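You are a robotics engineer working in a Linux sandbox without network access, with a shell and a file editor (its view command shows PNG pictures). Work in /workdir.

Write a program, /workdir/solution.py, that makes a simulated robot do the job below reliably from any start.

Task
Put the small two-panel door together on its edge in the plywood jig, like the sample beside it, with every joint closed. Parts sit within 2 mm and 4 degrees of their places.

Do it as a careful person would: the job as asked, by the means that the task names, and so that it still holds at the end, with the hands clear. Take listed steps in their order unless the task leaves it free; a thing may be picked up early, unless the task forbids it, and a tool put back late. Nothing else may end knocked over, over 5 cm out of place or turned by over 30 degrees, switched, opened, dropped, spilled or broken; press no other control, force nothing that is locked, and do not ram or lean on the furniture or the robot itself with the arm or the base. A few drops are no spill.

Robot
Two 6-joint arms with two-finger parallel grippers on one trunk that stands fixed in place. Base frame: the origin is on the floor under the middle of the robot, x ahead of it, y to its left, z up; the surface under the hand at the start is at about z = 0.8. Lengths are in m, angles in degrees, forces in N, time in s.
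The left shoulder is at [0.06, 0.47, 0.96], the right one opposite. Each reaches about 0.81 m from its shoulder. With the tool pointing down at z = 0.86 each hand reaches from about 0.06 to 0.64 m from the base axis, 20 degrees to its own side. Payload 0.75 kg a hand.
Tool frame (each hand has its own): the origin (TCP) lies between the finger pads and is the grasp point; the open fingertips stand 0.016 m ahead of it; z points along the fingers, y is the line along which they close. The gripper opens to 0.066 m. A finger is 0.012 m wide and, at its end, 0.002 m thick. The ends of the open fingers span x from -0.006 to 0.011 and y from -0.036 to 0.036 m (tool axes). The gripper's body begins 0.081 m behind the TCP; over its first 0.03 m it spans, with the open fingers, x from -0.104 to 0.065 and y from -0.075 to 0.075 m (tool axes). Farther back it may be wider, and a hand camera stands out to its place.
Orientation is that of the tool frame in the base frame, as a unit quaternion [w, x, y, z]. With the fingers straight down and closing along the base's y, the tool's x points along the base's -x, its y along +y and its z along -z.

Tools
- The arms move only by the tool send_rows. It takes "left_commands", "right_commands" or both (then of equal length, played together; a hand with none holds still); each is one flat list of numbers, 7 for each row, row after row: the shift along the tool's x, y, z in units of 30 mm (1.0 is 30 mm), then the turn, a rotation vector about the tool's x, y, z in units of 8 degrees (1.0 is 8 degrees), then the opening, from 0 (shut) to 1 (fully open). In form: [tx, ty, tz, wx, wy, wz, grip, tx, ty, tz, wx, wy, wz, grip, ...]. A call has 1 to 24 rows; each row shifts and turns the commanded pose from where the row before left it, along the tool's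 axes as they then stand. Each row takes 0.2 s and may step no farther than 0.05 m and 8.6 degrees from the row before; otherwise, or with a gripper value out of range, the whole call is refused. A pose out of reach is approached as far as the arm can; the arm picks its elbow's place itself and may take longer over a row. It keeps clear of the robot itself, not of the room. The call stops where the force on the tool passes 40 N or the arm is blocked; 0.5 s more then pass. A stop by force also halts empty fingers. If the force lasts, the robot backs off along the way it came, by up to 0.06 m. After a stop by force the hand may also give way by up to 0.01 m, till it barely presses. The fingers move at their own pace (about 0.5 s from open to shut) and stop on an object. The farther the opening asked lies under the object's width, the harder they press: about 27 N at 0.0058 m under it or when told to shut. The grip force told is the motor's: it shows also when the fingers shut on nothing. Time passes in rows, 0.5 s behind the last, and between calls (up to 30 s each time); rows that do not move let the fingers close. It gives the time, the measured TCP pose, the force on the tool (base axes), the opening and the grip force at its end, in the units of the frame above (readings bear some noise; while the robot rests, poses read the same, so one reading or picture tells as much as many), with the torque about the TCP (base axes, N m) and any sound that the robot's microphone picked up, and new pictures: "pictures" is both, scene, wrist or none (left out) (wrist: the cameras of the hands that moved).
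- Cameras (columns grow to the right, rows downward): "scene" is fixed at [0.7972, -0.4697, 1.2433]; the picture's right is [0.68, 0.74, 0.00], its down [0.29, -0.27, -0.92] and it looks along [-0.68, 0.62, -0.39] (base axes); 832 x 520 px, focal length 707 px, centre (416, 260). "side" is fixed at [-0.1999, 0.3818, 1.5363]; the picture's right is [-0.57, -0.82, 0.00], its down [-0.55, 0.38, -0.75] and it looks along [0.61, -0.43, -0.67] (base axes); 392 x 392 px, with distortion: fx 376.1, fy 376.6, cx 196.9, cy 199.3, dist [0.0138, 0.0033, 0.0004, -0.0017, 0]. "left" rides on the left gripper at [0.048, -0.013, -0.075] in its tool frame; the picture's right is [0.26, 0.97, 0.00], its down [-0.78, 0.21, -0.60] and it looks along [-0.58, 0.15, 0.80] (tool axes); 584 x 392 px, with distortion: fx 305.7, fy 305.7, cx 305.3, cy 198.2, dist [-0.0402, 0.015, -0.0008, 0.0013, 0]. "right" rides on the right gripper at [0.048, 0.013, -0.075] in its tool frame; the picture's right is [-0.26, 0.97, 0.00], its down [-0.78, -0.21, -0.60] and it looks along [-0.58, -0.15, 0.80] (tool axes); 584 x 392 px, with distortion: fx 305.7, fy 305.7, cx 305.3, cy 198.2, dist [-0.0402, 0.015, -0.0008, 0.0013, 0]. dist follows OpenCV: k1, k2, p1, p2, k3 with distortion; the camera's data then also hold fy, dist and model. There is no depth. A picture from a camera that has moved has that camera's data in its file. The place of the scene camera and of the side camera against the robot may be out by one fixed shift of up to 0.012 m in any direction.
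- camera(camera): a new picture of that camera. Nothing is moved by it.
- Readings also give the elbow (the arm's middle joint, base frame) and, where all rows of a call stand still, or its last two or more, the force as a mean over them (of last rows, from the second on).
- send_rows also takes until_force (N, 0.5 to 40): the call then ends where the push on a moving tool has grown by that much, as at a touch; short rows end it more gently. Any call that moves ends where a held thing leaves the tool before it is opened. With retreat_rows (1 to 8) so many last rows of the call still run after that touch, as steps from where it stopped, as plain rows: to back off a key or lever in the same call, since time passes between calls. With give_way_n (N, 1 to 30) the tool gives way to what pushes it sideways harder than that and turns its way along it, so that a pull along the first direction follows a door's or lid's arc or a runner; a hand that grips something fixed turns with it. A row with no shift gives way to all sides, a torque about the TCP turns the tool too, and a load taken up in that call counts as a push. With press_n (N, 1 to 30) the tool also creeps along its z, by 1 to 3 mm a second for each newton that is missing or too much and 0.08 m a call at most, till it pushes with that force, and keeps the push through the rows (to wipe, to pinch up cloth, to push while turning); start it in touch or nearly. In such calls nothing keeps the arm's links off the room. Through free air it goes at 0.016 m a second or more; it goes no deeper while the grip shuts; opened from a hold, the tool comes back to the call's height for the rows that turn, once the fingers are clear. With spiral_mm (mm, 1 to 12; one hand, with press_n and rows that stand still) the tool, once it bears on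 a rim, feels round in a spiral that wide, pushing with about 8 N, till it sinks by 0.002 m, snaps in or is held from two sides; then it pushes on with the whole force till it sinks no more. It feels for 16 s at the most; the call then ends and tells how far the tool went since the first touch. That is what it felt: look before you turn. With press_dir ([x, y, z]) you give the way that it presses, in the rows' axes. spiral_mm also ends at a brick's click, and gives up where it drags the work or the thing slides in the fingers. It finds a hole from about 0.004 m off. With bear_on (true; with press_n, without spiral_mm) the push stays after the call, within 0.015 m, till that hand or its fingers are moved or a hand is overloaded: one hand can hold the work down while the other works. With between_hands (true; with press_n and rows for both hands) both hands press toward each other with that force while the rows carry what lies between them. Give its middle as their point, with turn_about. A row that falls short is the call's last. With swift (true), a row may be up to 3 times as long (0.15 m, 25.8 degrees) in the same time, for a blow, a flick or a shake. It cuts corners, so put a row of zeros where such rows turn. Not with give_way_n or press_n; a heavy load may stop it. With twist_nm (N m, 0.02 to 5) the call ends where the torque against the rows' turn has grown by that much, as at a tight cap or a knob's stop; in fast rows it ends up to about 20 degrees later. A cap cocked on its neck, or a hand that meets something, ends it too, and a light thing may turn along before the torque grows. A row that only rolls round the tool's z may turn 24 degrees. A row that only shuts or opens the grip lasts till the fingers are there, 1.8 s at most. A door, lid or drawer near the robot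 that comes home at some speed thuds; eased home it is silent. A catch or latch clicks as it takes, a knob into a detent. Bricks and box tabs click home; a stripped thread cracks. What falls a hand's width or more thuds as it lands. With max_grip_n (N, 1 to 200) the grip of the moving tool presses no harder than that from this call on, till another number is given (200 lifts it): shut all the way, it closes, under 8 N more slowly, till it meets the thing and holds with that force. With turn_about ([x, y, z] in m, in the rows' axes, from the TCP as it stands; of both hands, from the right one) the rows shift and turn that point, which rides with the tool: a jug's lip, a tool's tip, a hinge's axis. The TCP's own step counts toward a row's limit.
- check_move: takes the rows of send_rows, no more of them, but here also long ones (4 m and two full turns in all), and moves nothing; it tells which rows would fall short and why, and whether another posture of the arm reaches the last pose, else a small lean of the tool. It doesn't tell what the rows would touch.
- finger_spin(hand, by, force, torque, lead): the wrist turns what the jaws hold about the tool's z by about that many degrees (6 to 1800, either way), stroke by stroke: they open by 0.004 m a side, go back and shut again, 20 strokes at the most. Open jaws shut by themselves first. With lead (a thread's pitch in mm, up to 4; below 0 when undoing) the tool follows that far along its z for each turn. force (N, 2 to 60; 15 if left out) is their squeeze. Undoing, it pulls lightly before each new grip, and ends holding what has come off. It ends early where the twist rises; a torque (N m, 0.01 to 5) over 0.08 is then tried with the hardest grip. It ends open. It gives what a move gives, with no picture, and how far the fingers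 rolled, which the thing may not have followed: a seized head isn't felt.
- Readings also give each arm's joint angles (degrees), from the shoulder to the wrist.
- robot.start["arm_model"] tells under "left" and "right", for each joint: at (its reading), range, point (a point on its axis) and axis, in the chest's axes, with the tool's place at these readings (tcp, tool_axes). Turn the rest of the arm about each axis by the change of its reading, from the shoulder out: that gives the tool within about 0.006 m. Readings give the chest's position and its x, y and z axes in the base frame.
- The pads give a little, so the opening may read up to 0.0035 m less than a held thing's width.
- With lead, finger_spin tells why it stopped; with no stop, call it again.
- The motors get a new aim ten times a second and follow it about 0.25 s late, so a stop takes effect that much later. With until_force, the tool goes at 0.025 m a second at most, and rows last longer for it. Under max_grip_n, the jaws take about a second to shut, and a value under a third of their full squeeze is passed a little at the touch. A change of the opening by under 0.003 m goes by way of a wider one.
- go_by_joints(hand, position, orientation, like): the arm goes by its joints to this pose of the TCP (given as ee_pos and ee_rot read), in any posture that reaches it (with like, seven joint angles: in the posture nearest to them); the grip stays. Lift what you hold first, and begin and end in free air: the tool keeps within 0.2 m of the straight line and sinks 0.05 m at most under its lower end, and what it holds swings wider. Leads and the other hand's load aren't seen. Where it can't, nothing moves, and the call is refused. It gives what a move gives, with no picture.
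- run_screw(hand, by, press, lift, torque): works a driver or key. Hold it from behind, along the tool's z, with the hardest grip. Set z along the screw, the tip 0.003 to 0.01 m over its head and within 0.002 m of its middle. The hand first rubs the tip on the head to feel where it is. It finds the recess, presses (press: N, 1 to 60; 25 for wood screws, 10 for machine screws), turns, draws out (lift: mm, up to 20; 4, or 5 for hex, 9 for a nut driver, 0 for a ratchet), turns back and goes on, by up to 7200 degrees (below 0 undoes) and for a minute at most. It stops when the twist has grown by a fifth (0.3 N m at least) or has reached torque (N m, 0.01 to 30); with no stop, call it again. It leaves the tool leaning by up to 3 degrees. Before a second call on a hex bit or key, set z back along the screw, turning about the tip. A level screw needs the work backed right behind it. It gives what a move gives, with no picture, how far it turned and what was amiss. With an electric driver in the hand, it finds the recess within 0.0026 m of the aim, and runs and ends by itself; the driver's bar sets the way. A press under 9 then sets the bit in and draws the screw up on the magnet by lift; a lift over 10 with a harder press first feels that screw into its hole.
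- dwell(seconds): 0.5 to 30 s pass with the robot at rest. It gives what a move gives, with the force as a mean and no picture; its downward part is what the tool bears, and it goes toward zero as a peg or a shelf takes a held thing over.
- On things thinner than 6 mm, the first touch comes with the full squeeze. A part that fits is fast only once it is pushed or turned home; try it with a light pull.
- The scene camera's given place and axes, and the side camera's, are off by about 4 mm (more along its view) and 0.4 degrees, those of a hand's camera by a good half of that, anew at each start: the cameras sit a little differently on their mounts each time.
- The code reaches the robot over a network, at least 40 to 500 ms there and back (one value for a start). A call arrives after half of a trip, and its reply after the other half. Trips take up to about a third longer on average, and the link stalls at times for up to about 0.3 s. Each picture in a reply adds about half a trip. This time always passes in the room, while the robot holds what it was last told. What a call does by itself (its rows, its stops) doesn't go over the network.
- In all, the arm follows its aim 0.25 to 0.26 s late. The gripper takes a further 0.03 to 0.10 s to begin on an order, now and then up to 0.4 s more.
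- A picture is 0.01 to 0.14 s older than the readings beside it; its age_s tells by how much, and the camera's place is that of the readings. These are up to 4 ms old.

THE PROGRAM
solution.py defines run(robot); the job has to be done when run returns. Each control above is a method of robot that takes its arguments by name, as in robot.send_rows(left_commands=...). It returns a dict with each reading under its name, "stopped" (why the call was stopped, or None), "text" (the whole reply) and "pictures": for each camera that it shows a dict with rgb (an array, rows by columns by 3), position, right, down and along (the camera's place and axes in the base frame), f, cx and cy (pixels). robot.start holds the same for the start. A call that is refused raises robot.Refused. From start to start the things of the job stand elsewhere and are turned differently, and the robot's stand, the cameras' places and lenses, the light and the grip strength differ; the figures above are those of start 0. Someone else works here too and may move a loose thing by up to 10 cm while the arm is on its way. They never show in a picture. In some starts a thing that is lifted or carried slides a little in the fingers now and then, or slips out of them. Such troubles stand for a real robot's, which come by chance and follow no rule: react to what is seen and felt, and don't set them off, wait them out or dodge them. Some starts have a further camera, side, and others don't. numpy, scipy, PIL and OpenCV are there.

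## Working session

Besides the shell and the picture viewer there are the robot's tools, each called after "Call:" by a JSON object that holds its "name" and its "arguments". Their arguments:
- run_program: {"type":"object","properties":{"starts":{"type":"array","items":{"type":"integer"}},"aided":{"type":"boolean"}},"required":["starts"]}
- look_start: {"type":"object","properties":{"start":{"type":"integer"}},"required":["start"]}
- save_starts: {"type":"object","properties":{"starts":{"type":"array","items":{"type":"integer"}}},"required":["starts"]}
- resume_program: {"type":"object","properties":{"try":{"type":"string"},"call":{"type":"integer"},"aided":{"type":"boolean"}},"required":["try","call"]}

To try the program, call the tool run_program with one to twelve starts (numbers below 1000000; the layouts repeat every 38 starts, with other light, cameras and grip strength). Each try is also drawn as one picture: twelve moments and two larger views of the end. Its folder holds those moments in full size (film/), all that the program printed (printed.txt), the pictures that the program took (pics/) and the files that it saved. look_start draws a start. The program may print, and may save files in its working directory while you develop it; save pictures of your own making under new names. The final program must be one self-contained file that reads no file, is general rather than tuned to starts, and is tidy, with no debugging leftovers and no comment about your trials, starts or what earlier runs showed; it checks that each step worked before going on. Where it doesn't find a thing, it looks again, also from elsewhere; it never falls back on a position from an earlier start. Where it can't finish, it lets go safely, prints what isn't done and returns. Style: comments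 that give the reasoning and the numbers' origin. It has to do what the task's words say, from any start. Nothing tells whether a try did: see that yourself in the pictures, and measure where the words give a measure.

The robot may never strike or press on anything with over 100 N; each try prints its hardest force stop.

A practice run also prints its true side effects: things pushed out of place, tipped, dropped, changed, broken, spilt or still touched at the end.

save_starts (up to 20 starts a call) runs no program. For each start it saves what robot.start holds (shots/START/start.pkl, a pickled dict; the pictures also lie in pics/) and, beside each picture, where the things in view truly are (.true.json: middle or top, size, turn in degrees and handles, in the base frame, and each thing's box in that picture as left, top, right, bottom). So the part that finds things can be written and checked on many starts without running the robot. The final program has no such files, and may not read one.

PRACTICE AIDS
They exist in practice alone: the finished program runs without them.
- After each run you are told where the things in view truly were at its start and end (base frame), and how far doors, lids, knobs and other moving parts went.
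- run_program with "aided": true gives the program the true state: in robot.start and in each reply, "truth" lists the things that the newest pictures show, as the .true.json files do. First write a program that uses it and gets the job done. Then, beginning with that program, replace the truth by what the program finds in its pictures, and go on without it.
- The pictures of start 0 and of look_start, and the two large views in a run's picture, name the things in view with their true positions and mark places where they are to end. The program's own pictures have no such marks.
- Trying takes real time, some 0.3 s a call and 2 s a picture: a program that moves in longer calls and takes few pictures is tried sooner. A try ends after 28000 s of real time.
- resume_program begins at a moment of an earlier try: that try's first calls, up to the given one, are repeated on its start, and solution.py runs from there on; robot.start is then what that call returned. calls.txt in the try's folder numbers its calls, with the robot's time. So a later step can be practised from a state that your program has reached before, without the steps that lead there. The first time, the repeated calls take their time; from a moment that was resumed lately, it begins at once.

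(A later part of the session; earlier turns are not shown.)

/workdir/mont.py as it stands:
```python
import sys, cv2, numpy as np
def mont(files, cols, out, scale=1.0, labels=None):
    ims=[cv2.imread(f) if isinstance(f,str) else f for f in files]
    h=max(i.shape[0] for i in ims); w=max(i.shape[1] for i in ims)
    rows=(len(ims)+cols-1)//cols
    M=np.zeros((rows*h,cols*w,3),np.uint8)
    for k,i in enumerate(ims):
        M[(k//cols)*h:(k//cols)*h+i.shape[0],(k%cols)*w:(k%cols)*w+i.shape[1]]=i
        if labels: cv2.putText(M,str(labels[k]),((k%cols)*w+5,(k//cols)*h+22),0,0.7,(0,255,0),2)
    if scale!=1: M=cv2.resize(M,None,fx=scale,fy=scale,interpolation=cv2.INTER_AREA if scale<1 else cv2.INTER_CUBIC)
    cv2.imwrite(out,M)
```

```bash
cd /workdir; for s in 336 337 370; do ls runs/034_start$s/pics | grep png | grep -v scene | tr '\n' ' ' | sed 's/.png//g; s/_left/L/g; s/_right/R/g'; echo; done
```

```text
000L 000R 000_side 004L 006L 009L 010L 015R 016R 018R 019R 021R 025R 030R 033R 039R 042R 045R 049R 053R 057R 060R 062R 067R 068R 070R 071R 074R 076L 076R 081L 081R 084L 084R 087R 091R 093R 096R 099L 099R 103L 103R 106L 106R 110R 114R 119L 119R 135L 135R 138L 142L 146R 152R 161R 166L 166R 182L 182R 187L 188L 191L 192L 195R 196R 197R 198R 200R 205R 209R 212R 218R 221R 223L 225R 
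000L 000R 000_side 004L 006L 007L 009L 013R 015R 016R 018R 019R 025R 030R 034R 040R 043R 044R 048R 049R 053R 057L 057R 061L 061R 064L 064R 069R 074R 076R 081R 084R 086R 091R 094R 098R 101R 104L 108L 114L 116L 117L 118L 122R 123R 124R 125R 127R 130L 134L 139L 139R 157L 157R 161L 165L 167R 175R 180L 180R 199L 199R 203R 207R 210R 214R 217R 219L 221R 
000L 000R 000_side 004L 006L 007L 009L 013R 015R 016R 019R 022R 028L 033L 037L 042L 048L 051L 056R 069L 070L 073L 075L 079R 080R 081R 083R 084R 090L 095L 102L 104L 108L 110L 112L 115L 115R 119L 119R 122L 122R 125R 129R 132R 136R 139R 140R 144R 148L 156L 159L 166L 169L 171L 175L 179L 179R 195L 195R 199L 204L 211L 212L 213L 214L 217R 218R 219R 220R 221R 226L 231L 236L 236R 251L 251R 255L 259L 261L 264L 264R 269L 269R 272L 272R 276L 278R 
```

```bash
cd /workdir; python - <<'EOF'
from mont import mont
n=['336/142_left','336/146_right','336/152_right','337/104_left','337/108_left','337/130_left','370/199_left','370/204_left','370/226_left']
mont(['runs/034_start%s/pics/%s.png'%tuple(k.split('/')) for k in n],3,'v/a.png',0.8,n)
EOF
```

```text
(no output)
```

View /workdir/v/a.png

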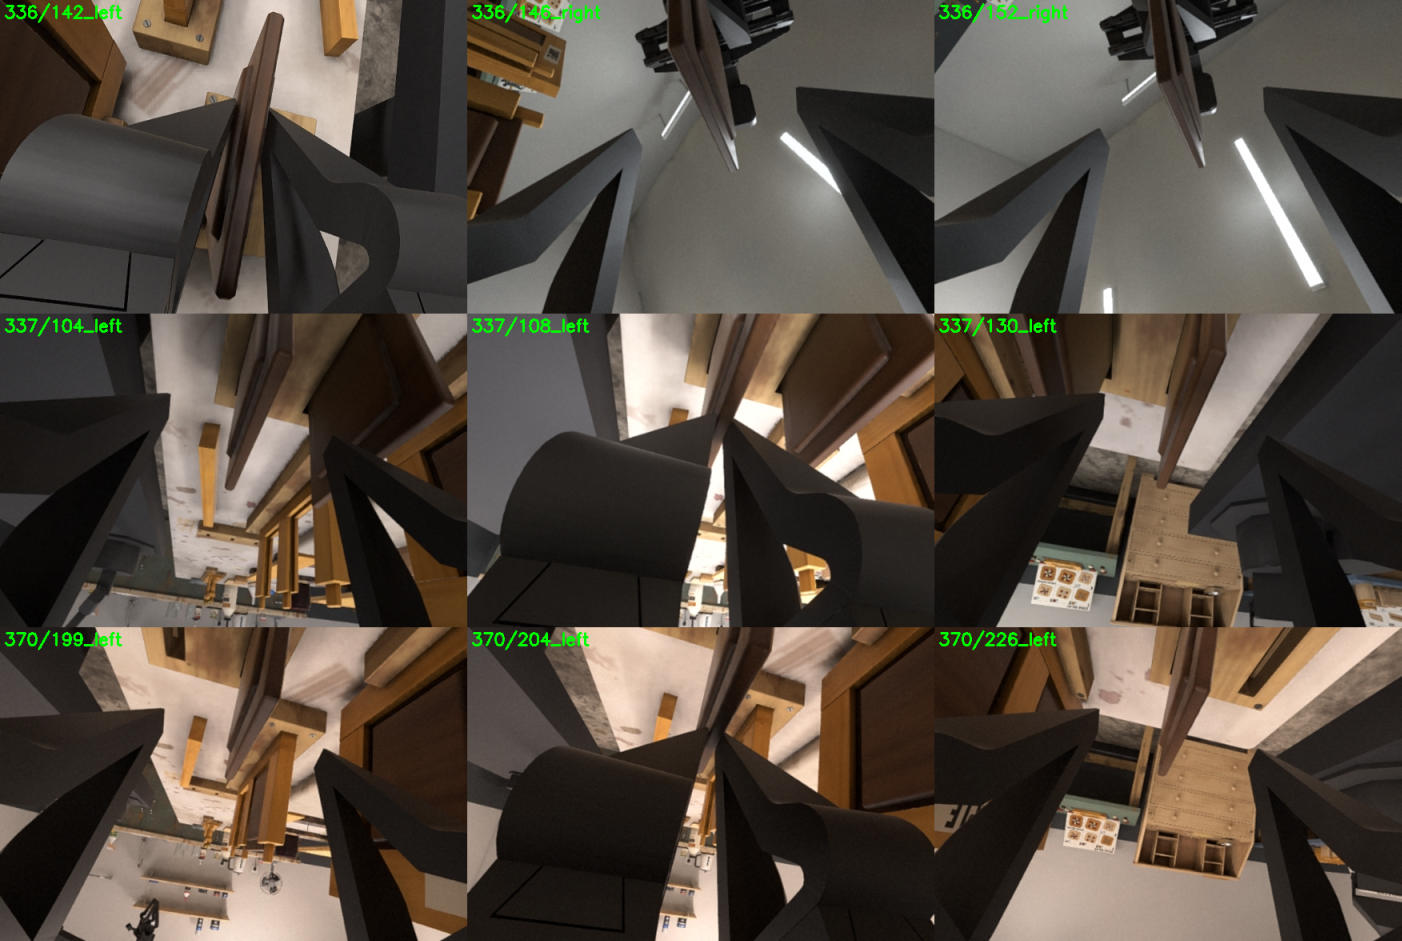

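```bash
cd /workdir; cmp solution.py runs/034_start375/solution.py && cmp solution.py runs/031_start300/solution.py && echo same; grep -nE "open\(|pickle|truth|sys\.|os\.|trace|imwrite|imread" solution.py; grep -n "print(" solution.py; grep -niE "#.*\b(trial|run [0-9]|start [0-9]|earlier run|debug|todo)" solution.py; D="runs/03[1-4]_start*/printed.txt"; echo tries $(ls $D | wc -l) done $(grep -l "door is together" $D | wc -l); echo slipped-out $(grep -lE "left the tool|slipped out" $D | wc -l) events $(cat $D | grep -c "left the tool"); echo set-back $(grep -l "did not come up" $D | wc -l); echo any-setback $(grep -l Setback $D | wc -l); cat $D | sed 's/ (stopped.*//' | sort | uniq -c | sort -rn
```

```text
same
2326:                print(f"Setback: {setback}.")
2348:        print(f"Not done; not in place: {', '.join(missing)}." if missing else "The door is together.")
2356:        print(f"Nothing is done: {setback}.")
tries 48 done 48
slipped-out 11 events 12
set-back 4
any-setback 21
     48 The door is together.
      8 Setback: the right arm was stopped
      4 Setback: the panel did not come up as it should.
      4 Setback: the left arm was stopped
      3 Setback: the stile is not where it was.
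      2 Setback: the rail is not where it was.
      2 Setback: the rail has slipped out of the right hand.
      1 Setback: the stile has slipped out of the left hand.
      1 Setback: the stile has moved.
      1 Setback: the right arm has no clear way.
      1 Setback: the rail is not where it was put down.
      1 Setback: the rail has slipped out of the left hand.
      1 Setback: the rail has moved.
      1 Setback: the rail did not come up as it should.
      1 Setback: the panel is not where it was.
      1 Setback: the panel has moved.
      1 Setback: no left rail is to be found.
```

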